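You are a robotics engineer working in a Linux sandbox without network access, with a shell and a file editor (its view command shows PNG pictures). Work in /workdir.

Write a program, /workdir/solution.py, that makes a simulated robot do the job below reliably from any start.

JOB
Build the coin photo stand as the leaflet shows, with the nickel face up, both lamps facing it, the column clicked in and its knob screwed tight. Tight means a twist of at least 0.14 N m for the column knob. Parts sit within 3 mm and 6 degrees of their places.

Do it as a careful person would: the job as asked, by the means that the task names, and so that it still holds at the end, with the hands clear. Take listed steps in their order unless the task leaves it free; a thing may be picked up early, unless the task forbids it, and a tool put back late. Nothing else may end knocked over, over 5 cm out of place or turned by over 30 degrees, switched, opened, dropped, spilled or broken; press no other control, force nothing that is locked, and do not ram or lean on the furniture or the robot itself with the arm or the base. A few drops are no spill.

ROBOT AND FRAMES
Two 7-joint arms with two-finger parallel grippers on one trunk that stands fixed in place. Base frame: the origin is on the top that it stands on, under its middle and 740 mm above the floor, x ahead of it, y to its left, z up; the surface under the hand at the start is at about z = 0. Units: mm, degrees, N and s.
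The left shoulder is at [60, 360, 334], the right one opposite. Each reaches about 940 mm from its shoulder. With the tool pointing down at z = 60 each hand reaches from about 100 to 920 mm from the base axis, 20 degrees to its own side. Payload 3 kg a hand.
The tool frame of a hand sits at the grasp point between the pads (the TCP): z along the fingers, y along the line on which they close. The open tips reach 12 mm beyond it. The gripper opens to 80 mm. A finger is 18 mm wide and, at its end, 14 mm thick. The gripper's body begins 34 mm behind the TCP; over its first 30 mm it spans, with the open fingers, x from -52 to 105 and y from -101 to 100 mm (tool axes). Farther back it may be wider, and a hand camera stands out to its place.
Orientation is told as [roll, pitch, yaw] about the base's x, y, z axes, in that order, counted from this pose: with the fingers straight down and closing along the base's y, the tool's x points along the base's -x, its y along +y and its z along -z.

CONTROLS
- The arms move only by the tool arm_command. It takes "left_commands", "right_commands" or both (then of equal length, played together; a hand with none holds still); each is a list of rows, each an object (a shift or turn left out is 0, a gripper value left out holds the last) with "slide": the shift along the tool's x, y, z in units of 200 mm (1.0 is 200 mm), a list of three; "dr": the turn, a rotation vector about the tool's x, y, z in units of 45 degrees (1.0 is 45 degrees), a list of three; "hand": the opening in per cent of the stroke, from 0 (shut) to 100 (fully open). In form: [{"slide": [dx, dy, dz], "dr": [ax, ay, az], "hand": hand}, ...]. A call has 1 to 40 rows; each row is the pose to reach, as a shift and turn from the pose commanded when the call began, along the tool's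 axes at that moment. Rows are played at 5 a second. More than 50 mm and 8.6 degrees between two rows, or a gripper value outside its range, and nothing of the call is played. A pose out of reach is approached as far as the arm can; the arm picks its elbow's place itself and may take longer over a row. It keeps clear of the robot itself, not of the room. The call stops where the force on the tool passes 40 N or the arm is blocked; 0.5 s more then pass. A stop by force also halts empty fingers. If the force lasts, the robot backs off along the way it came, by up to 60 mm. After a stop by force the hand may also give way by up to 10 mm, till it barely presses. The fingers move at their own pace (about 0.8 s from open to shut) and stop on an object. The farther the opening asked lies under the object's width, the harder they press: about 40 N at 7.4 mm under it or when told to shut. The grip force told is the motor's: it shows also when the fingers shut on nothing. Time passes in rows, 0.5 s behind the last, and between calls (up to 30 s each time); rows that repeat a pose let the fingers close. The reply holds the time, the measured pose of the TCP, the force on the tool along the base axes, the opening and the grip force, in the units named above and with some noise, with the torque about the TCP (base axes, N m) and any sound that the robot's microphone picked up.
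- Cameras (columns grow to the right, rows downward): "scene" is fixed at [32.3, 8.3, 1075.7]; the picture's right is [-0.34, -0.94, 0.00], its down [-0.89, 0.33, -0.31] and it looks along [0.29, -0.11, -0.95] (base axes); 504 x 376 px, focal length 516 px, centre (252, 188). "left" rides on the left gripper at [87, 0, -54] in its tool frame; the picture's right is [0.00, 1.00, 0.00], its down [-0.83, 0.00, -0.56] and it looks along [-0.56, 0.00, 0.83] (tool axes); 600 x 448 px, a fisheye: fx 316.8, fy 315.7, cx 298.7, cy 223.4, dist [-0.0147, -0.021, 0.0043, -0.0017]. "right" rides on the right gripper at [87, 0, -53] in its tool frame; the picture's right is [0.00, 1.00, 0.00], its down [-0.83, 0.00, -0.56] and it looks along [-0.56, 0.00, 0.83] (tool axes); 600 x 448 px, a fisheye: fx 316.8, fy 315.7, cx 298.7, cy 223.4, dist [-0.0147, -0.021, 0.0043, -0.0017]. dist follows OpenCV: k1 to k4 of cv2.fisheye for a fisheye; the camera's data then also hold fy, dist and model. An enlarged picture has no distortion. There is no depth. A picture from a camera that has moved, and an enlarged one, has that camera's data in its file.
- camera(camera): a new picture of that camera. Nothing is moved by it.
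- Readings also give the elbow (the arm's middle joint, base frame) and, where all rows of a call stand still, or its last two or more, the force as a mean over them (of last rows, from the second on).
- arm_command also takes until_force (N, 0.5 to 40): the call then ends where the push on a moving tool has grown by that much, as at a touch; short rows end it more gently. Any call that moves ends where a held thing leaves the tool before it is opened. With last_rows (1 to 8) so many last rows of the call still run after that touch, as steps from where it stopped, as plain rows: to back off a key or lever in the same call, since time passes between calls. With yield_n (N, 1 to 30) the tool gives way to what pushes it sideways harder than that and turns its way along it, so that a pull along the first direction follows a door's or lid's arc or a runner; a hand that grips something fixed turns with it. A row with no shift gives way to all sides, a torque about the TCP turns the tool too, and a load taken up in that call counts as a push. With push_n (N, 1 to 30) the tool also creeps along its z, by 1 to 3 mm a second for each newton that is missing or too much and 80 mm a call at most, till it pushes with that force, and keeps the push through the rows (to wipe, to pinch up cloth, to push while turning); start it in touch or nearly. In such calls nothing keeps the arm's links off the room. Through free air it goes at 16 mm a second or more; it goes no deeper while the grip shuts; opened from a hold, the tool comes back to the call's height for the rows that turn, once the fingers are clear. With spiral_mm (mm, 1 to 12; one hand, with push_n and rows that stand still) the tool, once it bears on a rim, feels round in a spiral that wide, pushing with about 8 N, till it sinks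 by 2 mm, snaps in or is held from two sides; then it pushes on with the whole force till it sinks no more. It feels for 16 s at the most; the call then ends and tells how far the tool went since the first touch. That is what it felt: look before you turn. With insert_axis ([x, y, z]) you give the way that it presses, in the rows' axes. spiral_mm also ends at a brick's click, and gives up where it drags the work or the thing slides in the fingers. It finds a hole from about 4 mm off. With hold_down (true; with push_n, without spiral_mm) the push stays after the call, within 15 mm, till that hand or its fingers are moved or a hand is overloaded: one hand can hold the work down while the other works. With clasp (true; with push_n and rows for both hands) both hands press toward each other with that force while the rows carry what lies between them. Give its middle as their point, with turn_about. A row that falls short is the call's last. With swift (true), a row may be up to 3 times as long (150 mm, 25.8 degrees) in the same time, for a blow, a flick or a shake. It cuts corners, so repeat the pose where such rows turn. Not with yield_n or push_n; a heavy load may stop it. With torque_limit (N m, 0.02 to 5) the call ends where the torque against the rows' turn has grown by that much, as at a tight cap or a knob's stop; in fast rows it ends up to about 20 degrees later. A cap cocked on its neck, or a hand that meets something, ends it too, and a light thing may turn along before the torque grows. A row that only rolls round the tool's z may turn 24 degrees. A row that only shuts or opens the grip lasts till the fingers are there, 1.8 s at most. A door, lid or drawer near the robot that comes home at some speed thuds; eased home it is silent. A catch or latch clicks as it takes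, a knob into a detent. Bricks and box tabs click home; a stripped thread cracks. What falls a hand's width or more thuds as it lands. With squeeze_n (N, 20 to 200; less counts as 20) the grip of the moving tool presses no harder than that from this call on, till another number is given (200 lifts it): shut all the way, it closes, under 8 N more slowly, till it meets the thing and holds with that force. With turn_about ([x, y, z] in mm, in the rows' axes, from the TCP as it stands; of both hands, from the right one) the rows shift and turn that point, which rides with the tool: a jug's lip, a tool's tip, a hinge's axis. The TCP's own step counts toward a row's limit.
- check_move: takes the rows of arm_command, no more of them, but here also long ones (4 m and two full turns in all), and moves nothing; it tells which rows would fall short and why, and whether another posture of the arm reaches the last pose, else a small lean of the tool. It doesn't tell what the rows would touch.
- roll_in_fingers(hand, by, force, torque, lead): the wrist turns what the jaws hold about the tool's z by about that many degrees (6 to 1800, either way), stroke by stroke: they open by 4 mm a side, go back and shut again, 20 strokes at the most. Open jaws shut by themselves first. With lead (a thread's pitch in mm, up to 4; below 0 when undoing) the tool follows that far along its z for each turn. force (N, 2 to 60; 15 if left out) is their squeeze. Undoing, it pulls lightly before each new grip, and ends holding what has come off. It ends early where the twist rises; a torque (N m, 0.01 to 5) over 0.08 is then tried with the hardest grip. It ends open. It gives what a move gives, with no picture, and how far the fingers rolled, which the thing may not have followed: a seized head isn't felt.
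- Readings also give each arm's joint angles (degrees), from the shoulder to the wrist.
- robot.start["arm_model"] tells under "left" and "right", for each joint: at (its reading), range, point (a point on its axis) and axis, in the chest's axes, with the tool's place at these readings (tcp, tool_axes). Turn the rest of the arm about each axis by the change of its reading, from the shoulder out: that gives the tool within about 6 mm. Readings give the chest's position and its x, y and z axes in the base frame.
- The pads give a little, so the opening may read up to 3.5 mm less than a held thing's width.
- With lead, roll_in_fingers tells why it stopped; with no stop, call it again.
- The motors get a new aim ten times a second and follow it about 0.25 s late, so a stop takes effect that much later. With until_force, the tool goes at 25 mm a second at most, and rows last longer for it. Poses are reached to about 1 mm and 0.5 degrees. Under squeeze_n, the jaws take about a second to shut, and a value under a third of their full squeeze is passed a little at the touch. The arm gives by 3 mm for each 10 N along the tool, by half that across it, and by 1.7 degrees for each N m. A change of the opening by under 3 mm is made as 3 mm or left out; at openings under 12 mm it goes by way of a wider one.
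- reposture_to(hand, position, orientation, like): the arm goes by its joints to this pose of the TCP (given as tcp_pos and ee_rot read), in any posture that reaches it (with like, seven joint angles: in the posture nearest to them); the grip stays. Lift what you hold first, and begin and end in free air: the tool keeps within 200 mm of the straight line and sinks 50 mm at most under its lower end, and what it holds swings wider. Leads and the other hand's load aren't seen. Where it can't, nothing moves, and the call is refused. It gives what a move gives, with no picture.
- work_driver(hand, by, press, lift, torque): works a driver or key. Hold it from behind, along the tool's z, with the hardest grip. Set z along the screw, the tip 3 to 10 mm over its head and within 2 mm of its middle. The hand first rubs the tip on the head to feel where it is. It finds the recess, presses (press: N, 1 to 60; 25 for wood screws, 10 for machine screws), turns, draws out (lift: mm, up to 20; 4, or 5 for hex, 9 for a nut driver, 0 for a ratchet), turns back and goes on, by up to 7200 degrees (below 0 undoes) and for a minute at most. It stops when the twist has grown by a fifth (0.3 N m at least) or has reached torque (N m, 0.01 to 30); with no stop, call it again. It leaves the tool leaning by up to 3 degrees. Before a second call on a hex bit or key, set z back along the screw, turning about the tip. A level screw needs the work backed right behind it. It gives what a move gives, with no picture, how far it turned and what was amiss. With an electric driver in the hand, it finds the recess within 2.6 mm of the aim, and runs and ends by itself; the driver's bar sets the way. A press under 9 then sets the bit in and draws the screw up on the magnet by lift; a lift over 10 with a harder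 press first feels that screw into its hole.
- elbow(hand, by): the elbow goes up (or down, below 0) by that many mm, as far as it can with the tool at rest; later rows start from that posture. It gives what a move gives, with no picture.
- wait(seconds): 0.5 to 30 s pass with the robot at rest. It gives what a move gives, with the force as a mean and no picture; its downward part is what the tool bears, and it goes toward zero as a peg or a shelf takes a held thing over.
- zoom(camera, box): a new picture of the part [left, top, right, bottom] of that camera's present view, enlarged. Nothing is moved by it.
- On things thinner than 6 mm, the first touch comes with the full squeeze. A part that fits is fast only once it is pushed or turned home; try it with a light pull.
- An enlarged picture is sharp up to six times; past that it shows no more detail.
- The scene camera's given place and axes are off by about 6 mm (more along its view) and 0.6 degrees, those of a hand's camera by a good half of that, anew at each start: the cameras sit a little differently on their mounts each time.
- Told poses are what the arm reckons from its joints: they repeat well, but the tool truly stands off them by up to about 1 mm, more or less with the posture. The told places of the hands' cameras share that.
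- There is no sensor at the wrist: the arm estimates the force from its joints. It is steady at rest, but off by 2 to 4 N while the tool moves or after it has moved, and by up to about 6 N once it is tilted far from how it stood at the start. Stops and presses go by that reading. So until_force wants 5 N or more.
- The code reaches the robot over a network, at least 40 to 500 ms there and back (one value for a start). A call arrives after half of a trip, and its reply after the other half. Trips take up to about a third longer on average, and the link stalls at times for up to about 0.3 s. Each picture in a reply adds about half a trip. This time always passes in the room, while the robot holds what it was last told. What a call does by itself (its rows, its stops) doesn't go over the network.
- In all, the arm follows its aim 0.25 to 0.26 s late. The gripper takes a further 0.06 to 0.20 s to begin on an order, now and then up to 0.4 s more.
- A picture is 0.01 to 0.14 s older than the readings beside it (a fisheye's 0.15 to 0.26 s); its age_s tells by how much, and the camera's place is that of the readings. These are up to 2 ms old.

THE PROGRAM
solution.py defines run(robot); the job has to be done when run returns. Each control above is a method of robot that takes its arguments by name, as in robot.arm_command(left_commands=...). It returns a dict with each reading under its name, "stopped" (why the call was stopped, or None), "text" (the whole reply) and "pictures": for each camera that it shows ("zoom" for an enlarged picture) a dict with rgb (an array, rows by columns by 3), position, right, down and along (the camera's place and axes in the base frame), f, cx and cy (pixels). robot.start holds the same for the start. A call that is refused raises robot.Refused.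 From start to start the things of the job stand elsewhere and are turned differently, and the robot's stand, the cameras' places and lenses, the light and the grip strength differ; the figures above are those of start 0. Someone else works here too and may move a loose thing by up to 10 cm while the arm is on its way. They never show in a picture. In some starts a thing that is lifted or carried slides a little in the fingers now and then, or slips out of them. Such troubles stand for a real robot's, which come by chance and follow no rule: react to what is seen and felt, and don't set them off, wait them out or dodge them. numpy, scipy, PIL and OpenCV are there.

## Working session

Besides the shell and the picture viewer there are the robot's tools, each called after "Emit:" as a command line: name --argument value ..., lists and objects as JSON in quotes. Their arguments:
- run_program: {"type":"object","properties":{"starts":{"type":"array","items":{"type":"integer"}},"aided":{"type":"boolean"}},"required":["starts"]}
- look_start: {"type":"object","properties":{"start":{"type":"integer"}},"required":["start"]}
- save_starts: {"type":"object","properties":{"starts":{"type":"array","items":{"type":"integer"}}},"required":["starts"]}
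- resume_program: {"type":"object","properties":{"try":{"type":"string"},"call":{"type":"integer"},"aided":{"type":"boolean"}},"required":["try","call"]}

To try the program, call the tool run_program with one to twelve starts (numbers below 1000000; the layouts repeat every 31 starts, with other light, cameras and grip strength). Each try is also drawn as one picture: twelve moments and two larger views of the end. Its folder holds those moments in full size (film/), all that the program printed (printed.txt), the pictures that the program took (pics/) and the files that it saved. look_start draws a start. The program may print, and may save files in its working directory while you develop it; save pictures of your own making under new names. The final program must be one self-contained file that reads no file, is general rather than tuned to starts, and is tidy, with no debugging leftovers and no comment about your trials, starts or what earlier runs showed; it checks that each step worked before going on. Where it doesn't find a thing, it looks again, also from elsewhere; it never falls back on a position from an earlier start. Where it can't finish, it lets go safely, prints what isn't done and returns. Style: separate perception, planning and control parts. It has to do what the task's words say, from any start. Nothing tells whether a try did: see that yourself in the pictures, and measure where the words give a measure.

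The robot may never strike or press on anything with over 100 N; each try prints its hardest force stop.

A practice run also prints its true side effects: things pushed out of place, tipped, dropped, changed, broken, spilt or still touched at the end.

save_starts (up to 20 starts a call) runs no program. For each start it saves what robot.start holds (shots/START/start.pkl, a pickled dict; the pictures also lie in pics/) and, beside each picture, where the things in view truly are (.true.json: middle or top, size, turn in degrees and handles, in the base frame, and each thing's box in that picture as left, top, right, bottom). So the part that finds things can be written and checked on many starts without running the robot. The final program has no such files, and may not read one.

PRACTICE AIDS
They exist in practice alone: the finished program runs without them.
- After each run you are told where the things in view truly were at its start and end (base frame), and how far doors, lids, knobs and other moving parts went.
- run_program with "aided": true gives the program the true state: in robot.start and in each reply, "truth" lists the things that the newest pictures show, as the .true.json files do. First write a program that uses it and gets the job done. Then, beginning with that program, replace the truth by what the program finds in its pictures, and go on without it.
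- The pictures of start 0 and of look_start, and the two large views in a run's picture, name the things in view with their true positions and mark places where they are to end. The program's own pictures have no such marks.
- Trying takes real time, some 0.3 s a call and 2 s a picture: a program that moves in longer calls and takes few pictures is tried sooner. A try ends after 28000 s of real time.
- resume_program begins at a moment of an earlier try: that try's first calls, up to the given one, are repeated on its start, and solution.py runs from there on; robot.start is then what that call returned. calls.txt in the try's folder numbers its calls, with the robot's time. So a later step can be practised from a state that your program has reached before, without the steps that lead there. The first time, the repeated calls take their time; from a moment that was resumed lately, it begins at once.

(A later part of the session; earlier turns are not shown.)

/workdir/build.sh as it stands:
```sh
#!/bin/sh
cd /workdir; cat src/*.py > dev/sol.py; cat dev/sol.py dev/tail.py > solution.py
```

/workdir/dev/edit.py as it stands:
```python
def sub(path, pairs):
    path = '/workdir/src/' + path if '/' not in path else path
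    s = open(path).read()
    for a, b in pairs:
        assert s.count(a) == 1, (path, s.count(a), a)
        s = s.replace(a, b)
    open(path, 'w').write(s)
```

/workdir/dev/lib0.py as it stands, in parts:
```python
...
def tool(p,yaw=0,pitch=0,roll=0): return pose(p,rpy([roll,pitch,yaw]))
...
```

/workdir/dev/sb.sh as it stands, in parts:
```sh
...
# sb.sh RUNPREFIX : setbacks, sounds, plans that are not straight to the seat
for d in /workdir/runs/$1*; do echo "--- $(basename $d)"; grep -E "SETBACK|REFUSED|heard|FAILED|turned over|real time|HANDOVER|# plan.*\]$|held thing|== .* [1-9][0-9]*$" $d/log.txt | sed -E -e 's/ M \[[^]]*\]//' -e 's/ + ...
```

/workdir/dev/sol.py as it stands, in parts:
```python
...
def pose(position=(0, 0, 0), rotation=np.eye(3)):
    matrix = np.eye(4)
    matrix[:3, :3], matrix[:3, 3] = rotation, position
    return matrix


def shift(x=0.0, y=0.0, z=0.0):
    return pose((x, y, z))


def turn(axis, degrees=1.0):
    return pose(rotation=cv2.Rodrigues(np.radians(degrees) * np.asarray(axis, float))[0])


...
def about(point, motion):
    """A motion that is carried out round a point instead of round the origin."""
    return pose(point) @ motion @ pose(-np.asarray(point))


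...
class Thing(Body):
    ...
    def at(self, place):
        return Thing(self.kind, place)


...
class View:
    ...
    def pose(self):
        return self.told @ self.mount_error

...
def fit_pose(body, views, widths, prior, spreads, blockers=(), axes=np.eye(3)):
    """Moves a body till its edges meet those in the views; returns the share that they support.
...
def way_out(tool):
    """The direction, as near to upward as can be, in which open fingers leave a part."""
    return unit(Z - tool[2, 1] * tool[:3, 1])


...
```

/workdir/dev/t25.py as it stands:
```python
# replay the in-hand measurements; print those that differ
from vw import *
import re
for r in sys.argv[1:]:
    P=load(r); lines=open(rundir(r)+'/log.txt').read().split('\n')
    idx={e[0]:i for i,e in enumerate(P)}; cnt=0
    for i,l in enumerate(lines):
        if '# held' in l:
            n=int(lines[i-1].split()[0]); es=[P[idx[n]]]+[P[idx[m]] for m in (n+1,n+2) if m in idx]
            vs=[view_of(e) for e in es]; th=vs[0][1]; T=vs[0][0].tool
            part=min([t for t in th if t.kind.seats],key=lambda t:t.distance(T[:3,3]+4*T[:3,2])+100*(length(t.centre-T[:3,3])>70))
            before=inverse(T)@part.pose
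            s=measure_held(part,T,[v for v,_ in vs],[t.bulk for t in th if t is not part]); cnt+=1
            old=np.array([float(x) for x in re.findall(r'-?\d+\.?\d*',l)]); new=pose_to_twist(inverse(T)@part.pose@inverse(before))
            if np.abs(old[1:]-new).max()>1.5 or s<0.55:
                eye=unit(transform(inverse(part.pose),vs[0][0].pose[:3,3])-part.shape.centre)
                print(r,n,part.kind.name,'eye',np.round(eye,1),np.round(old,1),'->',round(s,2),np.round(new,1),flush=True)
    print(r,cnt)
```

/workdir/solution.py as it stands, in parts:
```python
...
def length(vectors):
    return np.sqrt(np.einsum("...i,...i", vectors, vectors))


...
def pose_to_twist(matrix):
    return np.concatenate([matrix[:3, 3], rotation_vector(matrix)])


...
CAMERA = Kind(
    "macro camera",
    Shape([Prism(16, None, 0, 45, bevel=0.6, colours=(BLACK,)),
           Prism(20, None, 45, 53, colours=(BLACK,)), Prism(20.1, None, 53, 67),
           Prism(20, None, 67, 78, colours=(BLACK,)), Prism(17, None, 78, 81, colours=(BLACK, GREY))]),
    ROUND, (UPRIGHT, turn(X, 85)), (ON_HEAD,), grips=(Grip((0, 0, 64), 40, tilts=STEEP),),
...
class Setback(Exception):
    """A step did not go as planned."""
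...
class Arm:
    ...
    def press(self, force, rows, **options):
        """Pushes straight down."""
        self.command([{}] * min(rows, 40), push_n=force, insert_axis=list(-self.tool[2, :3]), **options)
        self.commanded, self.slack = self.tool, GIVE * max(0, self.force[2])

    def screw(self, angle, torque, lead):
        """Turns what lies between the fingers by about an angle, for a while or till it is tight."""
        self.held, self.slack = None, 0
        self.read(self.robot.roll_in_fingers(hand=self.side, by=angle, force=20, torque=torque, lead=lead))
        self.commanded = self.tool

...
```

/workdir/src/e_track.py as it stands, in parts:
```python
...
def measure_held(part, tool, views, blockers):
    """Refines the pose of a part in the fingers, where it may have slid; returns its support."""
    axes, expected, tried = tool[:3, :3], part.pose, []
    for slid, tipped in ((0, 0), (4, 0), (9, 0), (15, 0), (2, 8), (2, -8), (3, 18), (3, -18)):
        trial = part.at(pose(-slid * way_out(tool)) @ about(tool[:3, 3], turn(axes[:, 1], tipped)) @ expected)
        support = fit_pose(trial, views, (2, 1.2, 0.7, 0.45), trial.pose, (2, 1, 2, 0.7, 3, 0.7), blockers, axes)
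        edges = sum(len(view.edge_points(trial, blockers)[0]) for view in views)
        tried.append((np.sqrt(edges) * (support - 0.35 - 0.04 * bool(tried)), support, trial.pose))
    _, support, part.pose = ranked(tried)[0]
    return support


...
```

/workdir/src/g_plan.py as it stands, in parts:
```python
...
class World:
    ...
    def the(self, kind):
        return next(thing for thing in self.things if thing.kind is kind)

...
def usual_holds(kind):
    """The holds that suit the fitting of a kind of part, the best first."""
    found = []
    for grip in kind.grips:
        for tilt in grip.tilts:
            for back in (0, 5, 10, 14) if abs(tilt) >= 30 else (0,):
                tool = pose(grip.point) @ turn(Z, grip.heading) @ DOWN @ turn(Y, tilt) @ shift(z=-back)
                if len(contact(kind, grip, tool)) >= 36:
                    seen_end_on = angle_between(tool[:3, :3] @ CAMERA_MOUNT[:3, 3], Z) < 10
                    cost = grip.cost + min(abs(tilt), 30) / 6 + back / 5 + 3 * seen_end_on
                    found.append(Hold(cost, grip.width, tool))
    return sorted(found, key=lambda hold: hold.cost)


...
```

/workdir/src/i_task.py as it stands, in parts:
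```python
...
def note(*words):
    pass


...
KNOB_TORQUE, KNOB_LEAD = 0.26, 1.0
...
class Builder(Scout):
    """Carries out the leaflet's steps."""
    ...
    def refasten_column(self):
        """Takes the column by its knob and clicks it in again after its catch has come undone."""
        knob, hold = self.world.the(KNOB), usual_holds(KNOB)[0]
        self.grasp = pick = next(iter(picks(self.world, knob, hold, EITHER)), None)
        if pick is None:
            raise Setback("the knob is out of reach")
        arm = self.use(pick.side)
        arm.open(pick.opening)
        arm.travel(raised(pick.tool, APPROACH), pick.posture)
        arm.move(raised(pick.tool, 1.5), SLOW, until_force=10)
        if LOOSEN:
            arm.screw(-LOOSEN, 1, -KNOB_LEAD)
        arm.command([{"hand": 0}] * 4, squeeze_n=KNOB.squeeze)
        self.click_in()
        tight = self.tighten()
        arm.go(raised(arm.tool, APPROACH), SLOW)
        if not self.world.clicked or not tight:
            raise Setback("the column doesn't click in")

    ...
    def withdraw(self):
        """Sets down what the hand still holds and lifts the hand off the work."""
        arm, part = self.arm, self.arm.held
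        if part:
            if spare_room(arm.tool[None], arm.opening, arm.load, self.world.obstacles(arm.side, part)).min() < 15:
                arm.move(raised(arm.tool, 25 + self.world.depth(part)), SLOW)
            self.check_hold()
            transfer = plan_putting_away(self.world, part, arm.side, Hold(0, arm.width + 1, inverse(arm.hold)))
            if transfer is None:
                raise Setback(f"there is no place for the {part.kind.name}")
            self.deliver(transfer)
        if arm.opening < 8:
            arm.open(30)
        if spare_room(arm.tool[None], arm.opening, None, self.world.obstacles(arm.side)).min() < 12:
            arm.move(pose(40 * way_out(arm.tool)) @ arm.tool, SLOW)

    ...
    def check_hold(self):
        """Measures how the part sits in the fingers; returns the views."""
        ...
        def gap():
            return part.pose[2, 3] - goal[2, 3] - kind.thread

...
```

```bash
cd /workdir/dev; export OMP_NUM_THREADS=1; python - <<'E'
from edit import sub
sub('e_track.py',[('''    axes, expected, tried = tool[:3, :3], part.pose, []
    for slid, tipped in ((0, 0), (4, 0), (9, 0), (15, 0), (2, 8), (2, -8), (3, 18), (3, -18)):
        trial = part.at(pose(-slid * way_out(tool)) @ about(tool[:3, 3], turn(axes[:, 1], tipped)) @ expected)
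        support = fit_pose(trial, views, (2, 1.2, 0.7, 0.45), trial.pose, (2, 1, 2, 0.7, 3, 0.7), blockers, axes)
''','''    slides = [pose(way * turn(Y, heading)[:3, 2]) for way in (4, 9, 15) for heading in range(-80, 81, 40)]
    swings = [shift(z=2) @ turn(Y, angle) for angle in (0, 8, -8, 18, -18)]
    tried = []
    for slip, sway in ((np.eye(4), 1.2), *((slide, 1.2) for slide in slides), *((swing, 3) for swing in swings)):
        trial = part.at(tool @ slip @ inverse(tool) @ part.pose)
        spreads = (2, 1, 2, 0.7, sway, 0.7)
        support = fit_pose(trial, views, (2, 1.2, 0.7, 0.45), trial.pose, spreads, blockers, tool[:3, :3])
''')])
E
cd ..; ./build.sh; cd dev; timeout 570 python t25.py 026_start0 026_start9 026_start13 029_start35 029_start42 029_start41 029_start43 029_start38 029_start39
```

```text
026_start0 263 lamp eye [-1. -0.  0.] [  0.6  -3.1  -0.3   3.2   0.2 -15.2  -0. ] -> 0.77 [-13.5  -0.4   9.9   0.2  -0.5   0.1]
026_start0 767 macro camera eye [ 0.3 -0.   1. ] [ 0.7 -0.7 -0.1  0.5 -0.   0.8 -0.1] -> 0.75 [-0.6 -0.   0.6  0.1 -2.1  0.5]
026_start0 28
026_start9 161 nickel capsule eye [-1.   0.  -0.1] [ 0.4 -0.9  0.5  2.2 -0.4 11.6  0.3] -> 0.41 [-1.   0.4  2.2 -0.4 11.6  0.3]
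026_start9 25
026_start13 24
029_start35 207 lamp eye [0.  1.  0.1] [ 0.5  5.6 -1.1 -2.6 -1.2 -7.8  0.7] -> 0.86 [-0.8  0.6  0.9  0.  -0.1 -0. ]
029_start35 348 lamp eye [0.  1.  0.1] [  0.6  12.1  -0.6  -5.5  -1.  -14.5  -0. ] -> 0.85 [-1.2  0.5  1.  -0.  -0.   0. ]
029_start35 589 camera arm eye [ 0.   0.4 -0.9] [ 0.3  2.3 -0.8 -2.3  1.2 -2.  -0.3] -> 0.29 [ 1.6 -0.9 -1.8  1.2 -1.5 -0.3]
029_start35 30
029_start42 351 lamp eye [0.2 0.  1. ] [ 0.8  1.9 -0.1 -1.3  0.5 -0.  -0. ] -> 0.76 [-0.3  0.2  0.7  0.4 -1.2  0. ]
029_start42 361 lamp eye [0.1 0.  1. ] [ 0.7 -4.7  0.6  2.5  0.1 -0.6 -0.2] -> 0.82 [-0.1  0.2 -0.4 -0.1  0.3 -0. ]
029_start42 384 lamp eye [0.2 0.  1. ] [ 0.7 -0.2  0.1 -1.2 -0.1 -0.6 -0.1] -> 0.72 [ 1.9  0.2 -2.1  0.  -0.7 -0.1]
029_start42 389 lamp eye [0.1 0.  1. ] [ 0.8  0.9 -0.  -0.5  0.1  0.2  0.1] -> 0.78 [ 3.6 -0.2 -1.9  0.   0.3 -0. ]
029_start42 394 lamp eye [0.2 0.  1. ] [ 0.7  0.1  0.6 -1.1 -0.1 -0.6  0.3] -> 0.75 [ 2.5  0.5 -2.   0.  -0.8  0.2]
029_start42 404 lamp eye [0.2 0.  1. ] [ 0.7 -0.3  0.3 -1.   0.  -0.8  0.1] -> 0.76 [11.3 -0.6 -6.1 -0.  -0.8 -0.3]
029_start42 38
029_start41 28
029_start43 22
029_start38 240 lamp eye [ 0.  -0.9  0.5] [ 0.8 -1.4  0.2  0.1  0.   2.8  0.2] -> 0.81 [-0.1  0.2 -0.1  0.   0.5  0.1]
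029_start38 22
029_start39 24
```

```bash
cd /workdir/dev; export OMP_NUM_THREADS=1; python - <<'E'
from edit import sub
sub('g_plan.py',[('''CAMERA_MOUNT[:3, 3], Z) < 10
                    cost = grip.cost + min(abs(tilt), 30) / 6 + back / 5 + 3 * seen_end_on
''','''CAMERA_MOUNT[:3, 3], Z) < 20
                    cost = grip.cost + min(abs(tilt), 30) / 6 + back / 5 + seen_end_on * grip.point[2] / 6
''')])
sub('i_task.py',[('''        if LOOSEN:
            arm.screw(-LOOSEN, 1, -KNOB_LEAD)
''','''        arm.screw(-720, 1, -KNOB_LEAD)
'''),
('''            self.check_hold()
            stalls = 0 if gap() < before - 1.5 else stalls + 1
            note("gap", pose_to_twist(inverse(goal) @ part.pose))
''','''            self.check_hold()
            note("gap", pose_to_twist(inverse(goal) @ part.pose))
            if length((part.pose - goal)[:2, 3]) > 5:
                return None
            stalls = 0 if gap() < before - 1.5 else stalls + 1
''')])
E
cat > exp_pop.py <<'E'


_review, _ease = Builder.review, Builder.ease_in
_X = {"n": 0}
def _my_review(self):
    _review(self)
    if _X["n"] == 0:
        note("REGRESSION DONE"); _X["n"] = 1
        self.world.the(CAMERA).seat = None
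        raise Setback("experiment")
def _my_ease(self, goal):
    ok = _ease(self, goal)
    if _X["n"] == 1 and ok:
        _X["n"] = 2
        for f in (14, 17, 21):
            if self.world.clicked: self.arm.press(f, 10)
        note("POPPED", not self.world.clicked)
        if int(self.arm.robot.start["left_tcp_pos"][0] * 10) % 2:
            raise Setback("experiment B")
    return ok
Builder.review, Builder.ease_in = _my_review, _my_ease
E
cd ..; ./build.sh; cat dev/exp_pop.py >> solution.py; grep -h "# gap" runs/02[69]*/log.txt | sed -e 's/[][]/ /g' | awk '{t=sqrt($3*$3+$4*$4); if (t>2.5) print}' | head -20; cat dev/pl.py; du -sh runs; df -h . | tail -1
```

```text
   # gap   4.52  0.05 12.35 -1.17  1.46  1.15 
   # gap   8.86 -0.46  6.42 -0.11 -0.13  0.22 
   # gap   7.15 -0.42  7.34 -0.22 -0.53  0.31 
   # gap  11.18 -0.3   4.92  0.02 -0.94  0.26 
   # gap   9.55 -0.44  6.22 -0.13 -1.    0.33 
   # gap  12.99  0.02  3.82 -0.39 -1.35  0.12 
   # gap  11.56 -0.24  4.49 -0.41 -1.72  0.13 
   # gap  15.23  0.1   1.6  -0.61 -2.19  0.16 
   # gap   9.38  0.22  0.98 -0.51 -1.37 -0.1  
from common import *
K={k.name:k for k in NAMES.values()}
def plan_route(*a): return Router(*a).plan()
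def world_of(s):
    w=World(); w.unexplored=[]; w.things=[Thing(K[n],p) for n,p in pickle.load(open(f'world{s}.pkl','rb'))]
    w.wall=min(-585,w.the(CAMERA_BOARD).centre[1]-355)
    for t in w.things:
        if t.kind.seats: unroll(t)
        if is_flat(t): t.pose=settled(t)
    return w
def dry(w,s):
    out=[]; T0=time.time(); q={h:PARKED for h in SIDES}
    for k in STEPS:
        part=next(t for t in w.things if t.kind is k and t.seat is None)
        for it in range(4):
            t0=time.time(); tr=plan_transfer(w,part,EITHER); t1=time.time()-t0
            if tr is None:
                o=in_the_way(w,part); tr=o and plan_moving(w,o,EITHER)
                if tr: out.append(f'CLEAR {o.kind.name} c{tr.cost:.0f} {time.time()-t0:.0f}s'); o.pose=settled(o.at(tr.goal)); continue
            if tr is None: out.append(f'!!{k.name} NONE {part.centre.round()} {part.pose[:3,2].round(1)} {t1:.0f}s'); part.seat=[x for x in k.seats if not any(t.seat is x for t in w.things)][0]; part.pose=w.seat_pose(part.seat); break
            h=tr.pick.side; looks=plan_look(w,h,q[h],part); fl=''
            pre=posture_near(h,pose(30*way_out(tr.pick.tool))@tr.pick.tool,tr.pick.posture)
            if not looks: fl+='!!nolook'
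            else:
                r=plan_route(h,q[h],looks[0][1],80,None,w.obstacles(h)); fl+='!!' if r is None else str(len(r)-1)
                r=plan_route(h,looks[0][1],pre,tr.pick.opening,None,w.obstacles(h)); fl+='!!' if r is None else str(len(r)-1)
            a=posture_near(h,raised(tr.pick.tool,60),tr.pick.posture); b=posture_near(h,raised(tr.place.tool,(k.entry if tr.seat is not None else 0)+25),tr.place.posture)
            r=plan_route(h,a,b,tr.hold.width,Body(k.shape,inverse(tr.hold.tool)),w.obstacles(h,part)); fl+='!!' if r is None else str(len(r)-1)
            q={x:PARKED for x in SIDES}; q[h]=posture_near(h,raised(tr.place.tool,120),tr.place.posture)
            if q[h] is None: q[h]=b
            out.append(f"{k.name.split()[-1][:4]}{'' if tr.seat is not None else '>'+str(tr.goal[:2,3].round())} {h[0]} c{tr.cost:.0f} t{angle_between(tr.pick.tool[:3,2],-Z):.0f}/{angle_between(tr.place.tool[:3,2],-Z):.0f} r{fl} {t1:.0f}+{time.time()-t0-t1:.0f}s")
            part.pose=tr.goal if tr.seat is not None else settled(part.at(tr.goal)); part.seat=tr.seat
            if tr.seat is not None: break
    print(s,'%.0fs'%(time.time()-T0),' | '.join(out),flush=True)
if __name__=='__main__':
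    for s in map(int,sys.argv[1:]): dry(world_of(s),s)
1.9G	runs
/dev/vda        252G  3.3G   78G   5% /
```

```bash
cd /workdir/dev; export OMP_NUM_THREADS=1; timeout 560 python pl.py 0 1 2 3 4 5 6 8 9 10 12 13 | sed -E 's/ [0-9]+\+[0-9]+s//g' | tr '|' '\n' | grep -E "^[0-9]|>|!!|CLEAR|/[4-9][0-9]" | tr '\n' '|' | sed -E 's/\|([0-9]+ [0-9]+s)/\n\1/g'
```

```text
0 23s stag r c3 t0/0 r211 | lamp>[ 507. -268.] l c5 t0/0 r113 | lamp>[ 552. -249.] r c8 t0/0 r212 | lamp>[ 570. -280.] r c11 t45/45 r121 | knob>[ 550. -280.] l c17 t45/45 r123 
1 15s stag r c3 t0/0 r211 | lamp>[550. 320.] l c13 t45/45 r311 | spac>[550. 320.] l c13 t45/45 r213 
2 9s stag r c3 t0/0 r212 | lamp>[550. 320.] l c19 t45/45 r122 
3 23s stag l c3 t0/0 r211 | lamp>[370. 300.] l c21 t15/75 r123 | knob>[450. -80.] r c12 t15/15 r223 | came>[ 570. -420.] r c12 t42/45 r221 
4 17s stag l c3 t0/0 r211 | lamp>[570. 120.] l c13 t45/45 r111 | arm>[550. 120.] l c19 t45/45 r127 
5 14s stag r c3 t0/0 r212 | caps>[ 530. -220.] l c13 t15/15 r323 | knob>[ 530. -220.] l c11 t15/15 r122 | came>[ 570. -260.] r c9 t40/45 r222 
6 43s stag l c3 t0/0 r211 | lamp>[531. 211.] r c6 t30/30 r531 | lamp>[532. 149.] l c6 t0/0 r423 | lamp>[550. 180.] l c11 t45/45 r221 | spac>[ 470. -240.] r c24 t15/75 r212 | knob>[ 470. -240.] r c19 t13/15 r123 
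8 5s stag r c3 t0/0 r213 
9 43s stag r c3 t0/0 r212 | caps>[ 568. -340.] r c12 t10/8 r123 | lamp>[550. 320.] l c14 t45/45 r221 | spac>[550. 320.] l c24 t15/75 r133 
10 24s stag r c6 t0/0 r212 | lamp>[ 450. -100.] r c25 t15/75 r223 | spac>[ 450. -100.] r c24 t15/75 r223 | knob>[ 450. -100.] r c12 t15/15 r233 
12 13s stag r c3 t0/0 r222 | spac>[550. 240.] r c31 t15/75 r213 | knob>[550. 240.] l c10 t15/15 r132 
13 12s stag r c3 t0/0 r211 | caps>[ 570. -180.] r c13 t20/15 r123 |
```

Emit:
run_program --starts '[41,73,66,34,37,40]'

```text
start 41: the program ran to its end; ended at 2520 s after 831 calls; force stops 10, the hardest at 73 N; side effects: none; picture: runs/033_start41/film.png
truly, at the start (base frame, mm): photo stand base middle [273.0, -163.0, 20.0], turned -85.0 degrees; coin stage middle [246.0, 70.0, 18.0], turned -54.0 degrees; nickel capsule middle [320.0, 230.0, 5.0], turned -79.0 degrees; diffuser tube middle [347.0, 33.0, 28.0], turned 79.0 degrees; plug-in lamp middle [208.0, 196.0, 36.0], turned -10.0 degrees; plug-in lamp middle [506.0, 140.0, 8.0], turned -109.0 degrees; height spacer middle [504.0, -442.0, 16.0], turned 0.0 degrees; camera arm middle [321.0, -426.0, 18.0], turned 11.0 degrees; macro camera middle [354.0, -534.0, 49.0], turned 122.0 degrees; square column middle [388.0, -377.0, 80.0], turned -79.0 degrees; column knob middle [225.0, -525.0, 18.0], turned -96.0 degrees; photo stand leaflet middle [624.0, -150.0, 133.0], turned -94.0 degrees; camera parts board middle [332.0, -455.0, 14.0], turned -79.0 degrees; stage parts board middle [335.0, 95.0, 11.0], turned -90.0 degrees
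truly, at the end (base frame, mm): photo stand base middle [273.0, -163.0, 20.0], turned -85.0 degrees; coin stage middle [251.0, -164.0, 28.0], turned -53.0 degrees; nickel capsule middle [252.0, -164.0, 39.0], turned 163.0 degrees; diffuser tube middle [251.0, -164.0, 44.0], turned 56.0 degrees; plug-in lamp middle [256.0, -230.0, 46.0], turned -176.0 degrees; plug-in lamp middle [246.0, -99.0, 46.0], turned 5.0 degrees; height spacer middle [327.0, -158.0, 78.0], turned -86.0 degrees; camera arm middle [287.0, -162.0, 124.0], turned -84.0 degrees; macro camera middle [449.0, -99.0, 41.0], turned 167.0 degrees; column knob middle [327.0, -158.0, 147.0], turned 61.0 degrees
Stopped: a step failed too often. Not done: macro camera.

start 73: the program ran to its end; ended at 2333 s after 966 calls; force stops 8, the hardest at 45 N; side effects: none; picture: runs/033_start73/film.png
truly, at the start (base frame, mm): photo stand base middle [324.0, -67.0, 20.0], turned -161.0 degrees; coin stage middle [306.0, 128.0, 18.0], turned -177.0 degrees; nickel capsule middle [294.0, 289.0, 13.0], turned -174.0 degrees; diffuser tube middle [385.0, 140.0, 28.0], turned -90.0 degrees; plug-in lamp middle [219.0, 332.0, 36.0], turned -104.0 degrees; plug-in lamp middle [392.0, 359.0, 18.0], turned 97.0 degrees; height spacer middle [400.0, -379.0, 46.0], turned -76.0 degrees; camera arm middle [271.0, -280.0, 18.0], turned -74.0 degrees; macro camera middle [332.0, -423.0, 49.0], turned 47.0 degrees; square column middle [403.0, -253.0, 80.0], turned -91.0 degrees; column knob middle [235.0, -418.0, 18.0], turned 80.0 degrees; photo stand leaflet middle [611.0, -95.0, 133.0], turned -89.0 degrees; camera parts board middle [331.0, -317.0, 14.0], turned -91.0 degrees;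 stage parts board middle [335.0, 195.0, 11.0], turned -90.0 degrees
truly, at the end (base frame, mm): photo stand base middle [322.0, -66.0, 20.0], turned -160.0 degrees; coin stage middle [314.0, -46.0, 28.0], turned 7.0 degrees; nickel capsule middle [314.0, -46.0, 39.0], turned 26.0 degrees; diffuser tube middle [314.0, -47.0, 44.0], turned 50.0 degrees; plug-in lamp middle [376.0, -23.0, 46.0], turned -70.0 degrees; plug-in lamp middle [252.0, -69.0, 46.0], turned 111.0 degrees; height spacer middle [341.0, -118.0, 78.0], turned -160.0 degrees; camera arm middle [328.0, -80.0, 125.0], turned -160.0 degrees; macro camera middle [315.0, -46.0, 129.0], turned -126.0 degrees; column knob middle [341.0, -118.0, 146.0], turned 37.0 degrees
The stand is built.

start 66: the program ran to its end; ended at 3115 s after 1685 calls; force stops 41, the hardest at 273 N; side effects: none; picture: runs/033_start66/film.png
truly, at the start (base frame, mm): photo stand base middle [365.0, -139.0, 20.0], turned -95.0 degrees; coin stage middle [275.0, 40.0, 18.0], turned -90.0 degrees; nickel capsule middle [202.0, 227.0, 5.0], turned -147.0 degrees; diffuser tube middle [350.0, 24.0, 28.0], turned -146.0 degrees; plug-in lamp middle [339.0, 258.0, 8.0], turned -40.0 degrees; plug-in lamp middle [427.0, 147.0, 44.0], turned -178.0 degrees; height spacer middle [264.0, -316.0, 46.0], turned -173.0 degrees; camera arm middle [205.0, -335.0, 16.0], turned 4.0 degrees; macro camera middle [355.0, -445.0, 49.0], turned 6.0 degrees; square column middle [405.0, -355.0, 80.0], turned -90.0 degrees; column knob middle [284.0, -510.0, 18.0], turned -13.0 degrees; camera parts board middle [335.0, -420.0, 14.0], turned -90.0 degrees; photo stand leaflet middle [612.0, -205.0, 133.0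], turned -78.0 degrees; stage parts board middle [335.0, 95.0, 11.0], turned -90.0 degrees
truly, at the end (base frame, mm): photo stand base middle [398.0, -137.0, 20.0], turned -99.0 degrees; coin stage middle [377.0, -133.0, 28.0], turned 104.0 degrees; nickel capsule middle [377.0, -133.0, 39.0], turned -59.0 degrees; diffuser tube middle [377.0, -133.0, 44.0], turned -20.0 degrees; plug-in lamp middle [380.0, 4.0, 16.0], turned 31.0 degrees; plug-in lamp middle [393.0, -182.0, 32.0], turned -99.0 degrees; height spacer middle [452.0, -145.0, 78.0], turned 172.0 degrees; camera arm middle [413.0, -139.0, 124.0], turned -99.0 degrees; macro camera middle [376.0, -134.0, 128.0], turned -71.0 degrees; column knob middle [452.0, -145.0, 146.0], turned -15.0 degrees
Stopped: a step failed too often. Not done: diffuser tube.

start 34: the program ran to its end; ended at 1778 s after 960 calls; force stops 21, the hardest at 490 N; side effects: none; picture: runs/033_start34/film.png
truly, at the start (base frame, mm): photo stand base middle [290.0, -156.0, 20.0], turned 94.0 degrees; coin stage middle [303.0, 33.0, 18.0], turned 150.0 degrees; nickel capsule middle [207.0, 229.0, 5.0], turned -112.0 degrees; diffuser tube middle [402.0, 49.0, 28.0], turned -63.0 degrees; plug-in lamp middle [311.0, 183.0, 44.0], turned -84.0 degrees; plug-in lamp middle [508.0, 175.0, 18.0], turned 176.0 degrees; height spacer middle [320.0, -522.0, 46.0], turned 28.0 degrees; camera arm middle [320.0, -328.0, 18.0], turned -124.0 degrees; macro camera middle [514.0, -430.0, 19.0], turned 115.0 degrees; square column middle [405.0, -355.0, 80.0], turned -90.0 degrees; column knob middle [232.0, -497.0, 18.0], turned -12.0 degrees; photo stand leaflet middle [616.0, -95.0, 133.0],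 turned -101.0 degrees; camera parts board middle [335.0, -420.0, 14.0], turned -90.0 degrees; stage parts board middle [335.0, 95.0, 11.0], turned -90.0 degrees
truly, at the end (base frame, mm): photo stand base middle [303.0, -202.0, 20.0], turned 44.0 degrees; coin stage middle [318.0, -218.0, 28.0], turned 85.0 degrees; nickel capsule middle [319.0, -218.0, 39.0], turned -44.0 degrees; diffuser tube middle [318.0, -218.0, 44.0], turned -102.0 degrees; plug-in lamp middle [366.0, -172.0, 46.0], turned -46.0 degrees; plug-in lamp middle [433.0, -343.0, 25.0], turned 59.0 degrees; height spacer middle [266.0, -163.0, 78.0], turned 45.0 degrees; camera arm middle [295.0, -191.0, 124.0], turned 45.0 degrees; macro camera middle [147.0, -248.0, 41.0], turned 73.0 degrees; column knob middle [267.0, -163.0, 147.0], turned 49.0 degrees
Stopped: a step failed too often. Not done: the last check.

start 37: the program ran to its end; ended at 1801 s after 961 calls; force stops 31, the hardest at 144 N; side effects: none; picture: runs/033_start37/film.png
truly, at the start (base frame, mm): photo stand base middle [304.0, -153.0, 20.0], turned 160.0 degrees; coin stage middle [250.0, 12.0, 18.0], turned -44.0 degrees; nickel capsule middle [221.0, 149.0, 11.0], turned -37.0 degrees; diffuser tube middle [349.0, 87.0, 28.0], turned 140.0 degrees; plug-in lamp middle [277.0, 240.0, 36.0], turned -146.0 degrees; plug-in lamp middle [518.0, 132.0, 18.0], turned 151.0 degrees; height spacer middle [455.0, -278.0, 16.0], turned -46.0 degrees; camera arm middle [297.0, -354.0, 18.0], turned 60.0 degrees; macro camera middle [329.0, -500.0, 49.0], turned 20.0 degrees; square column middle [412.0, -375.0, 80.0], turned -93.0 degrees; column knob middle [211.0, -479.0, 17.0], turned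 62.0 degrees; photo stand leaflet middle [627.0, -149.0, 133.0], turned -77.0 degrees; camera parts board middle [339.0, -437.0, 14.0], turned -93.0 degrees; stage parts board middle [335.0, 95.0, 11.0], turned -90.0 degrees
truly, at the end (base frame, mm): photo stand base middle [280.0, -143.0, 20.0], turned 145.0 degrees; coin stage middle [292.0, -124.0, 28.0], turned 123.0 degrees; nickel capsule middle [292.0, -124.0, 39.0], turned 78.0 degrees; diffuser tube middle [293.0, -124.0, 44.0], turned 95.0 degrees; plug-in lamp middle [341.0, -178.0, 42.0], turned -107.0 degrees; plug-in lamp middle [238.0, -88.0, 46.0], turned 54.0 degrees; height spacer middle [249.0, -187.0, 78.0], turned -35.0 degrees; camera arm middle [271.0, -154.0, 123.0], turned 145.0 degrees; macro camera middle [293.0, -123.0, 126.0], turned 138.0 degrees; column knob middle [249.0, -186.0, 147.0], turned 129.0 degrees
Stopped: a step failed too often. Not done: the last check.

start 40: the program ran to its end; ended at 1895 s after 995 calls; force stops 13, the hardest at 66 N; side effects: none; picture: runs/033_start40/film.png
truly, at the start (base frame, mm): photo stand base middle [356.0, 47.0, 20.0], turned 72.0 degrees; coin stage middle [278.0, 264.0, 18.0], turned -48.0 degrees; nickel capsule middle [217.0, 383.0, 10.0], turned 44.0 degrees; diffuser tube middle [363.0, 246.0, 28.0], turned -173.0 degrees; plug-in lamp middle [320.0, 453.0, 8.0], turned -162.0 degrees; plug-in lamp middle [382.0, 367.0, 44.0], turned -10.0 degrees; height spacer middle [499.0, -232.0, 16.0], turned 16.0 degrees; camera arm middle [330.0, -190.0, 18.0], turned 0.0 degrees; macro camera middle [408.0, -319.0, 49.0], turned 11.0 degrees; square column middle [405.0, -155.0, 80.0], turned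 -90.0 degrees; column knob middle [232.0, -242.0, 18.0], turned -2.0 degrees; stage parts board middle [335.0, 295.0, 11.0], turned -90.0 degrees; photo stand leaflet middle [622.0, 2.0, 133.0], turned -82.0 degrees; camera parts board middle [335.0, -220.0, 14.0], turned -90.0 degrees
truly, at the end (base frame, mm): photo stand base middle [354.0, 46.0, 20.0], turned 71.0 degrees; nickel capsule middle [375.0, 40.0, 39.0], turned 66.0 degrees; diffuser tube middle [376.0, 40.0, 44.0], turned 108.0 degrees; plug-in lamp middle [397.0, 102.0, 46.0], turned -19.0 degrees; plug-in lamp middle [354.0, -23.0, 46.0], turned 161.0 degrees; height spacer middle [311.0, 75.0, 78.0], turned 71.0 degrees; camera arm middle [517.0, -141.0, 10.0], turned 1.0 degrees; macro camera middle [549.0, -340.0, 41.0], turned -168.0 degrees; square column middle [516.0, -101.0, 72.0], turned -179.0 degrees; column knob middle [516.0, -101.0, 139.0], turned -106.0 degrees
Stopped: a step failed too often. Not done: macro camera.
```

```bash
cd /workdir; for s in 41 73 66 34 37 40; do echo "--- $s"; sed '/REGRESSION DONE/q' runs/033_start$s/log.txt | grep -E "SETBACK|heard|REGRESSION|stops so far|# plan.*\]$|held thing|== .* [1-9][0-9]*$" | sed -E -e 's/ M \[[^]]*\]//' -e 's/ +/ /g' -e 's/^([0-9]+ t[0-9]+ [a-z_]+ [lr]).*(heard.*)/\1 \2/' | cut -c1-140 | head -24; done
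```

```text
--- 41
 # plan [505.59 139. 8.38] [ 0.95 -0.32 0. ] left 15.0 24.78 75.0 [549.9 179.83 0. ]
 # == lamp 1
337 t480 arm_ r heard: snap
 # plan [ 503.57 -443.59 15.14] [ 1. -0. 0.] right 15.0 24.57 75.0 [ 450. -100. 0.]
 # == spacer 1
 # plan [ 225.82 -524.28 16.95] [-0. -0. 1.] right 15.0 11.41 15.0 [ 450. -100. 0.]
 # == knob 1
 # REGRESSION DONE
--- 73
 # SETBACK the lamp is not where it was
 # == lamp 1
 # SETBACK the arm finds no way there
 # == lamp 2
 # SETBACK the lamp is not where it was
 # == lamp 1
 # plan [391.54 358.75 17.88] [-0.12 0.99 0. ] left 44.99 11.8 45.0 [550.1 239.83 0. ]
 # == lamp 2
449 t570 arm_ l heard: snap
 # plan [ 234.6 -417.94 17.08] [-0. -0. 1.] left 15.0 16.05 15.0 [550. 240. 0.]
 # == knob 1
 # REGRESSION DONE
--- 66
89 t150 arm_ l commands=2 [274.7 40. 88.2] [ 0. 0. 15.] w 20.8 g 0.0 F [-1. -1.2 0.7] STOP stopped in row 2 (left hand): the held thing left
 # SETBACK the coin stage is not where it was
 # == coin stage 1
 # plan [339.21 257.37 8.01] [ 0.64 0.77 -0. ] left 45.01 13.42 45.0 [569.9 119.83 0. ]
 # == lamp 1
261 t405 arm_ l commands=7 [571.3 122.2 86.6] [-0. -0. 61.] w 0.0 g 26.1 F [ 0. -0.1 0.9] STOP stopped in row 7 (left hand): the held thing 
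 # SETBACK the lamp is not where it was
 # == lamp 2
384 t570 arm_ l heard: snap
 # plan [ 205.24 -335.01 15.75] [-0.25 -0.01 0.97] left 44.48 18.84 45.0 [550. 120. 20.]
 # == camera arm 1
 # SETBACK the arm finds no way there
 # == knob 1
 # SETBACK the knob is not where it was
 # == knob 2
 # plan [567.03 51.07 9.15] [ 0. -0. 1.] left 15.0 9.25 15.0 [550. 120. 0.]
 # == knob 3
 # REGRESSION DONE
--- 34
 # SETBACK the arm falls short
 # plan [506.3 175.3 18.14] [ 0.99 -0.14 -0. ] left 15.0 21.14 75.0 [370. 300.2 0. ]
 # == lamp 1
 # SETBACK the lamp is not where it was
 # == lamp 2
 # plan [323.44 291.08 18.2 ] [-0.97 -0.24 0. ] right 15.0 22.36 75.0 [290.1 300.17 0. ]
 # == lamp 1
397 t549 arm_ l heard: snap
 # plan [ 231.31 -497.17 17.13] [-0. -0. 1.] right 15.0 11.38 15.0 [450. -80. 0.]
 # == knob 1
 # plan [ 514.11 -430.32 19.04] [1. 0.02 0.09] right 42.1 11.82 45.0 [ 550. -420. 0.]
 # == macro camera 1
 # REGRESSION DONE
--- 37
 # plan [517.48 131.77 17.65] [ 1. 0.04 -0. ] left 30.0 5.84 30.0 [580.58 198.99 18. ]
 # == lamp 1
 # plan [549.43 178.89 17.78] [-0.85 -0.52 0. ] left 0.01 7.45 0.0 [549.8 144. 18. ]
 # == lamp 2
 # plan [550.63 180.14 17.82] [ 0. 1. -0.] left 45.0 11.73 45.0 [550.1 179.83 0. ]
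 # == lamp 3
404 t544 arm_ l heard: snap
 # plan [ 454.12 -278.14 15.48] [ 0.28 0.96 -0. ] right 15.0 23.96 75.0 [ 550. -480. 0.]
 # == spacer 1
 # plan [ 210.8 -478.74 15.82] [-0.44 0.01 0.9 ] right 12.27 20.42 15.0 [550. 180. 0.]
 # == knob 1
 # REGRESSION DONE
--- 40
 # plan [216.7 383.03 9.75] [-0.37 0. 0.93] left 14.73 24.13 8.02 [548.38 320.94 5.61]
 # == nickel capsule 1
 # SETBACK the nickel capsule is not where it was
 # == nickel capsule 2
 # plan [319.67 452.54 7.97] [-0.31 0.95 -0. ] left 45.0 14.38 45.0 [550.17 320.1 0. ]
 # == lamp 1
401 t652 arm_ r heard: snap
 # plan [ 498.79 -232.2 15.68] [0.96 0.27 0. ] left 15.0 23.96 75.0 [550. 320. 0.]
 # == spacer 1
 # SETBACK the lamp is not where it was
 # == review 1
 # plan [397.05 101.64 44.06] [ 0. -0. 1.] left 29.99 8.52 30.0 [ 550.1 -340.17 0. ]
 # == review 2
 # REGRESSION DONE
```

```bash
cd /workdir; cat > dev/aft.sh <<'E'
#!/bin/bash
# aft.sh RUN FROM-PATTERN : compact log
awk -v p="$2" '$0~p{f=1} f' /workdir/runs/$1/log.txt | grep -vE "^[0-9]+ camera|# base|# guide|# miss" | sed -E -e 's/ q \[[^]]*\]//' -e 's/ +/ /g' -e 's/\[ /[/g' -e 's/stops so far: ([0-9]+), the hardest at ([0-9]+) N/S\1:\2/' -e 's/stopped in row ([0-9]+) \([a-z]+ hand\): the force on the tool passed its limit at ([0-9]+) N.*/FORCE r\1 \2N/' -e 's/commands=/n/' -e 's/ dq[0-9]+//' | cut -c1-${W:-210}
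E
chmod +x dev/aft.sh; dev/aft.sh 033_start34 REGRESSION | head -75
```

```text
 # REGRESSION DONE
 # SETBACK experiment
 # == macro camera 2
667 t1088 repo r [381.4 -350.6 425.4] [1. -14. 92.] w 53.2 g 0.0 F [1.2 -1.3 -0.5] M [-0.04 0.2 -0.03] 
668 t1090 repo r [327.2 -410.1 565.8] [4. -14. 64.] w 53.2 g 0.0 F [0.4 -3.7 0.2] M [0.23 0.2 0.18] 
669 t1091 repo r [367.4 -360.1 641.4] [0. 0. 45.] w 53.2 g 0.0 F [-0.1 -1.8 0.4] M [0.03 0.04 -0.02] 
670 t1094 repo l [325.9 319.1 499. ] [-20. -7. -95.] w 47.0 g 0.1 F [0.1 3.1 0.4] M [-0.24 0.06 0.31] 
671 t1095 repo l [366.9 184.2 433.7] [-37. 8. -127.] w 47.0 g 0.1 F [1.5 1.9 0.8] M [-0.31 0.04 0.15] 
672 t1097 repo l [381. 8.2 337.1] [-23. -9. -167.] w 47.0 g 0.1 F [1.6 2.2 1.7] M [-0.27 0.09 0.21] 
673 t1098 repo l [318.9 -160. 243.2] [0. -12. 150.] w 47.0 g 0.1 F [1.5 1.9 -1.4] M [-0.15 0.2 0.35] 
 # inspect 0.75 [-0.16 -0.48 -0.74]
677 t1102 repo l [314.8 -144.5 243.1] [-0. -12. -120.] w 47.0 g 0.0 F [0. 0.3 0.9] M [-0.12 -0.07 0.09] 
 # inspect 0.7 [1.39 -0.12 -0.16]
 # plan [310.18 -154.87 129.68] [0.01 0. 1. ] left 0.47 1.19 0.05 seat
681 t1107 arm_ l n1 [314.8 -144.4 243. ] [-0. -12. -120.] w 53.2 g 0.1 F [0. 0.5 1. ] M [-0.13 -0.07 0.09] 
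682 t1109 repo l [310.3 -154.3 183.4] [0. -0. -177.] w 53.2 g 0.1 F [1.3 1.4 1.2] M [-0.2 0.09 0.11] 
 # inspect 0.73 [-0.58 -0.65 -0.14]
686 t1113 arm_ l n2 [309.9 -154.7 178. ] [0. -1. -176.] w 53.2 g 0.1 F [0.5 0.9 -0.3] M [-0.19 -0.08 0.21] 
687 t1114 arm_ l n5 il_force=10 [310.4 -154.9 153.3] [0. -1. -176.] w 53.2 g 0.1 F [0.7 2.3 0.9] M [-0.2 0.21 0.15] 
688 t1116 arm_ l n4 queeze_n=40.0 [310.4 -154.9 153.3] [0. -1. -176.] w 39.2 g 36.0 F [0.7 2.3 0.9] M [-0.19 0.21 0.14] 
689 t1118 arm_ l n10 il_force=12 [310.3 -155. 199.5] [0. -1. -176.] w 39.2 g 36.4 F [-0.3 0.8 -1.8] M [-0.03 -0.1 0.18] 
690 t1120 arm_ l n6 [309.8 -154.4 229.8] [0. -1. -176.] w 39.2 g 36.6 F [0.6 1.1 -2.1] M [-0.07 0.05 0.04] 
691 t1121 arm_ l n1 [309.8 -154.2 259.6] [0. -1. -176.] w 39.2 g 35.8 F [1.3 0.6 -1.3] M [0.09 0.05 0.32] 
692 t1122 repo l [311.1 -154.9 227.3] [0. -0. -177.] w 39.2 g 35.9 F [1.3 1.4 0.2] M [-0.07 0.05 0.26] 
 # held 0.75 [0.16 0.88 -0.06 0.37 -0.25 -0. ]
697 t1126 arm_ l n4 [310.2 -154.6 208.3] [0. 0. -176.] w 39.2 g 35.7 F [0.3 0.8 0. ] M [0.02 0.02 0.35] 
 # held 0.73 [0.13 -0.03 -0.3 0.01 0.25 0. ]
702 t1130 arm_ l n2 [308.6 -154.6 203. ] [0. 0. -176.] w 39.2 g 35.9 F [0. 0.4 -0.5] M [-0.02 -0.06 0.18] 
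703 t1139 arm_ l n40 il_force=5 [309.6 -154.5 183.4] [0. 0. -176.] w 39.2 g 36.0 F [0.9 1.2 0.3] M [0.02 0.07 0.2 ] 
704 t1148 arm_ l n40 il_force=5 [309.7 -154.6 163.6] [0. 0. -176.] w 39.2 g 35.9 F [0.5 0.2 -0.5] M [0.07 -0.06 0.15] 
705 t1152 arm_ l n19 il_force=5 [309.5 -154.3 154.1] [0. 0. -176.] w 39.2 g 36.6 F [0.6 0.9 0. ] M [-0.01 -0.01 0.22] 
 # down [-0.58 -0.31 0.81 -0. 0.16 -0.06]
706 t1154 arm_ l n10 push_n=14 [310. -155.2 153.5] [0. -0. -177.] w 39.2 g 36.2 F [0.9 2.5 12.6] M [0.12 0.24 0.16] 
707 t1157 arm_ l n10 push_n=17 [311.7 -155.4 149.8] [0. -0. -177.] w 39.2 g 36.0 F [4.3 2.8 16.4] M [0.15 0.28 0.2 ] heard: pop
 # POPPED True
708 t1159 arm_ l n1 [312.1 -155.4 150.6] [0. -0. -176.] w 53.2 g 0.1 F [0. 1. -0.2] M [-0.08 -0.06 0.29] 
709 t1161 arm_ l n6 [308.7 -154.5 174.8] [0. -0. -176.] w 53.2 g 0.0 F [0.5 0.9 -1. ] M [-0.01 -0.01 0.13] 
710 t1162 arm_ l n1 [313. -155. 175.8] [0. -0. -176.] w 53.2 g 0.1 F [0. 1.4 -0.8] M [-0.1 -0.17 0.24] 
711 t1163 arm_ l n1 [312.6 -154.5 206. ] [0. -0. -176.] w 53.2 g 0.0 F [-0.6 0.8 -0.5] M [-0.05 -0.01 0.14] 
 # seated 0.32 [-0.6 -0.33 -2.58 -0.83 0.33 0. ]
715 t1166 repo l [307.6 -150.9 225.2] [5. -4. -118.] w 53.2 g 0.1 F [-0.2 0.3 -1.5] M [-0.05 -0.01 0.23] 
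716 t1169 repo l [303.7 -145.2 244. ] [-0. -12. -60.] w 53.2 g 0.0 F [1.1 0.8 -1.1] M [-0.02 0.12 0.23] 
 # seated 0.53 [-0.27 -0.14 -4.04 -0.71 -3.41 -0. ]
720 t1174 repo l [299.8 -161.3 243.8] [0. -12. 30.] w 53.2 g 0.0 F [-0.7 1.9 -1.2] M [-0.2 -0.22 0.2 ] 
 # seated 0.48 [-0.04 -0.55 -3.03 -0.28 -3.84 -0. ]
 # SETBACK the macro camera is not where it was
 # == review 1
724 t1177 arm_ l n1 [299.5 -161. 243.6] [0. -12. 30.] w 47.3 g 0.0 F [-0.2 1.6 -1.2] M [-0.15 -0.21 0.18] 
725 t1179 repo l [276.4 -160.6 237.9] [7. -2. -39.] w 47.3 g 0.0 F [0.6 1.9 -0.5] M [-0.12 -0.02 0.01] 
726 t1182 repo l [254.4 -159.7 237.9] [2. 3. -108.] w 47.3 g 0.1 F [3. 1.4 -0.7] M [-0.12 0.3 0.26] 
727 t1184 repo l [233.6 -158.8 240.8] [0. 0. -177.] w 47.3 g 0.1 F [1.4 1.6 -0.2] M [-0.02 0.16 0.16] 
728 t1185 repo l [234. -158.4 180.8] [0. 0. -177.] w 47.3 g 0.2 F [1.5 0.7 0.3] M [-0.18 0.23 0.14] 
729 t1187 arm_ l n6 il_force=10 [233.6 -158.7 152.1] [0. 0. -177.] w 47.3 g 0.2 F [-0.5 0.8 0.1] M [-0.1 0. 0.35] 
730 t1196 roll l by=-720 force=20 torque=1 lead=-1.0 [234.7 -158.1 156.5] [0. 0. 33.] w 32.5 g 17.3 F [0.3 1.5 -4.3] M [-0.15 0.16 0.2 ] STOP fingers rolled: -210.0 strokes: 2 stopped: it has come off its threa
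731 t1198 arm_ l n4 queeze_n=40.0 [234.8 -158. 156.5] [0. 0. 33.] w 32.5 g 35.3 F [0.6 1.4 -4.4] M [-0.14 0.14 0.21] 
732 t1199 arm_ l n8 push_n=30 [233.6 -159.1 148. ] [0. 0. 33.] w 32.5 g 36.0 F [-0.4 2.2 3.4] M [-0.13 -0.15 0.24] STOP heard: snap S1:42 FORCE r5 42N
733 t1213 roll l by=1800 force=20 torque=0.26 lead=1.0 [231.7 -158.2 151.1] [0. 0. -91.] w 32.8 g 21.2 F [0. 1.1 -0.9] M [-0.15 0.09 0.33] STOP heard: pop S1:42 fingers rolled: 163.0 strokes: 3 stopped: it has 
734 t1249 roll l by=1800 force=20 torque=0.26 lead=1.0 [229.3 -156.8 157.8] [-3. 0. 97.] w 23.5 g 19.3 F [-4.9 2.1 6.1] M [-0.08 -1.62 0.16] STOP S2:57 stopped: the force on the tool passed its limit at 57 N (t
735 t1267 roll l by=1800 force=20 torque=0.26 lead=1.0 [233.7 -154.5 159. ] [-4. 0. 44.] w 24.4 g 17.7 F [-2. 4.9 0.8] M [0.39 0.36 0.31] STOP S3:57 stopped: the force on the tool passed its limit at 40 N (the 
736 t1337 roll l by=1800 force=20 torque=0.26 lead=1.0 [226.2 -148.8 154.9] [0. -4. -42.] w 0.0 g 23.8 F [0.6 0.7 -1.3] M [-0.11 0.01 0.23] STOP S3:57 fingers rolled: 0.0 strokes: 0 stopped: the grip shut on no
737 t1339 roll l by=1800 force=20 torque=0.26 lead=1.0 [226.3 -149. 154.9] [0. -4. -42.] w 0.0 g 24.4 F [0. 0.7 -1. ] M [-0.05 -0.08 0.21] STOP S3:57 fingers rolled: 0.0 strokes: 0 stopped: the jaws are shut, a
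738 t1341 roll l by=1800 force=20 torque=0.26 lead=1.0 [226.3 -148.9 154.9] [0. -4. -42.] w 0.0 g 23.8 F [-0.3 0.9 -1. ] M [-0.05 -0.1 0.21] STOP S3:57 fingers rolled: 0.0 strokes: 0 stopped: the jaws are shut,
739 t1343 roll l by=1800 force=20 torque=0.26 lead=1.0 [226.3 -148.9 154.9] [0. -4. -42.] w 0.0 g 24.3 F [0.5 0.6 -0.2] M [0.02 0.02 0.23] STOP S3:57 fingers rolled: 0.0 strokes: 0 stopped: the jaws are shut, a
740 t1345 roll l by=1800 force=20 torque=0.26 lead=1.0 [226.3 -148.9 154.9] [0. -4. -42.] w 0.0 g 24.2 F [0.9 0.4 -0.1] M [0.06 0.08 0.26] STOP S3:57 fingers rolled: 0.0 strokes: 0 stopped: the jaws are shut, a
741 t1347 arm_ l n7 [226.3 -149.2 184.5] [0. -4. -42.] w 0.0 g 24.6 F [0.2 1.4 -1.7] M [-0.05 -0.11 0.03] S3:57
 # SETBACK the column doesn't click in
 # == review 2
742 t1348 arm_ l n1 [226.2 -149.2 184.4] [0. -4. -42.] w 30.0 g 0.1 F [0.2 1.4 -1.6] M [-0.05 -0.09 0.03] S3:57
743 t1350 arm_ l n1 [226.2 -149.3 184.4] [0. -4. -42.] w 47.0 g 0.1 F [0.1 1.5 -1.6] M [-0.06 -0.11 0.02] S3:57
744 t1351 repo l [234.4 -158.7 240.7] [0. 0. 4.] w 47.0 g 0.1 F [-0.3 1.6 -0.5] M [-0.11 -0.11 0.09] S3:57
745 t1352 repo l [233.9 -158.5 180.1] [0. 0. 3.] w 47.0 g 0.0 F [-0.1 2.3 1.3] M [-0.18 -0.1 0.19] S3:57
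746 t1354 arm_ l n6 il_force=10 [233.9 -158.9 152.1] [0. 0. 3.] w 47.0 g 0.1 F [0.3 2.8 0.2] M [-0.26 0.05 0.18] S3:57
747 t1357 roll l by=-720 force=20 torque=1 lead=-1.0 [227.4 -163.1 152.6] [0. 0. 3.] w 0.0 g 1.5 F [-2.3 1. 0.1] M [-0.01 0.28 0.19] STOP S3:57 fingers rolled: 0.0 strokes: 0 stopped: the grip shut on nothing
748 t1358 arm_ l n4 queeze_n=40.0 [228.1 -162.8 152.3] [0. 0. 3.] w 0.0 g 27.8 F [-3.1 1.1 -0.5] M [0.01 0.1 0.1 ] S3:57
749 t1360 arm_ l n8 push_n=30 [226.7 -163.9 148.1] [0. 0. 3.] w 0.0 g 28.0 F [-0.2 1.3 1.1] M [-0.15 0.09 0.12] STOP heard: snap S4:93 FORCE r4 93N
```

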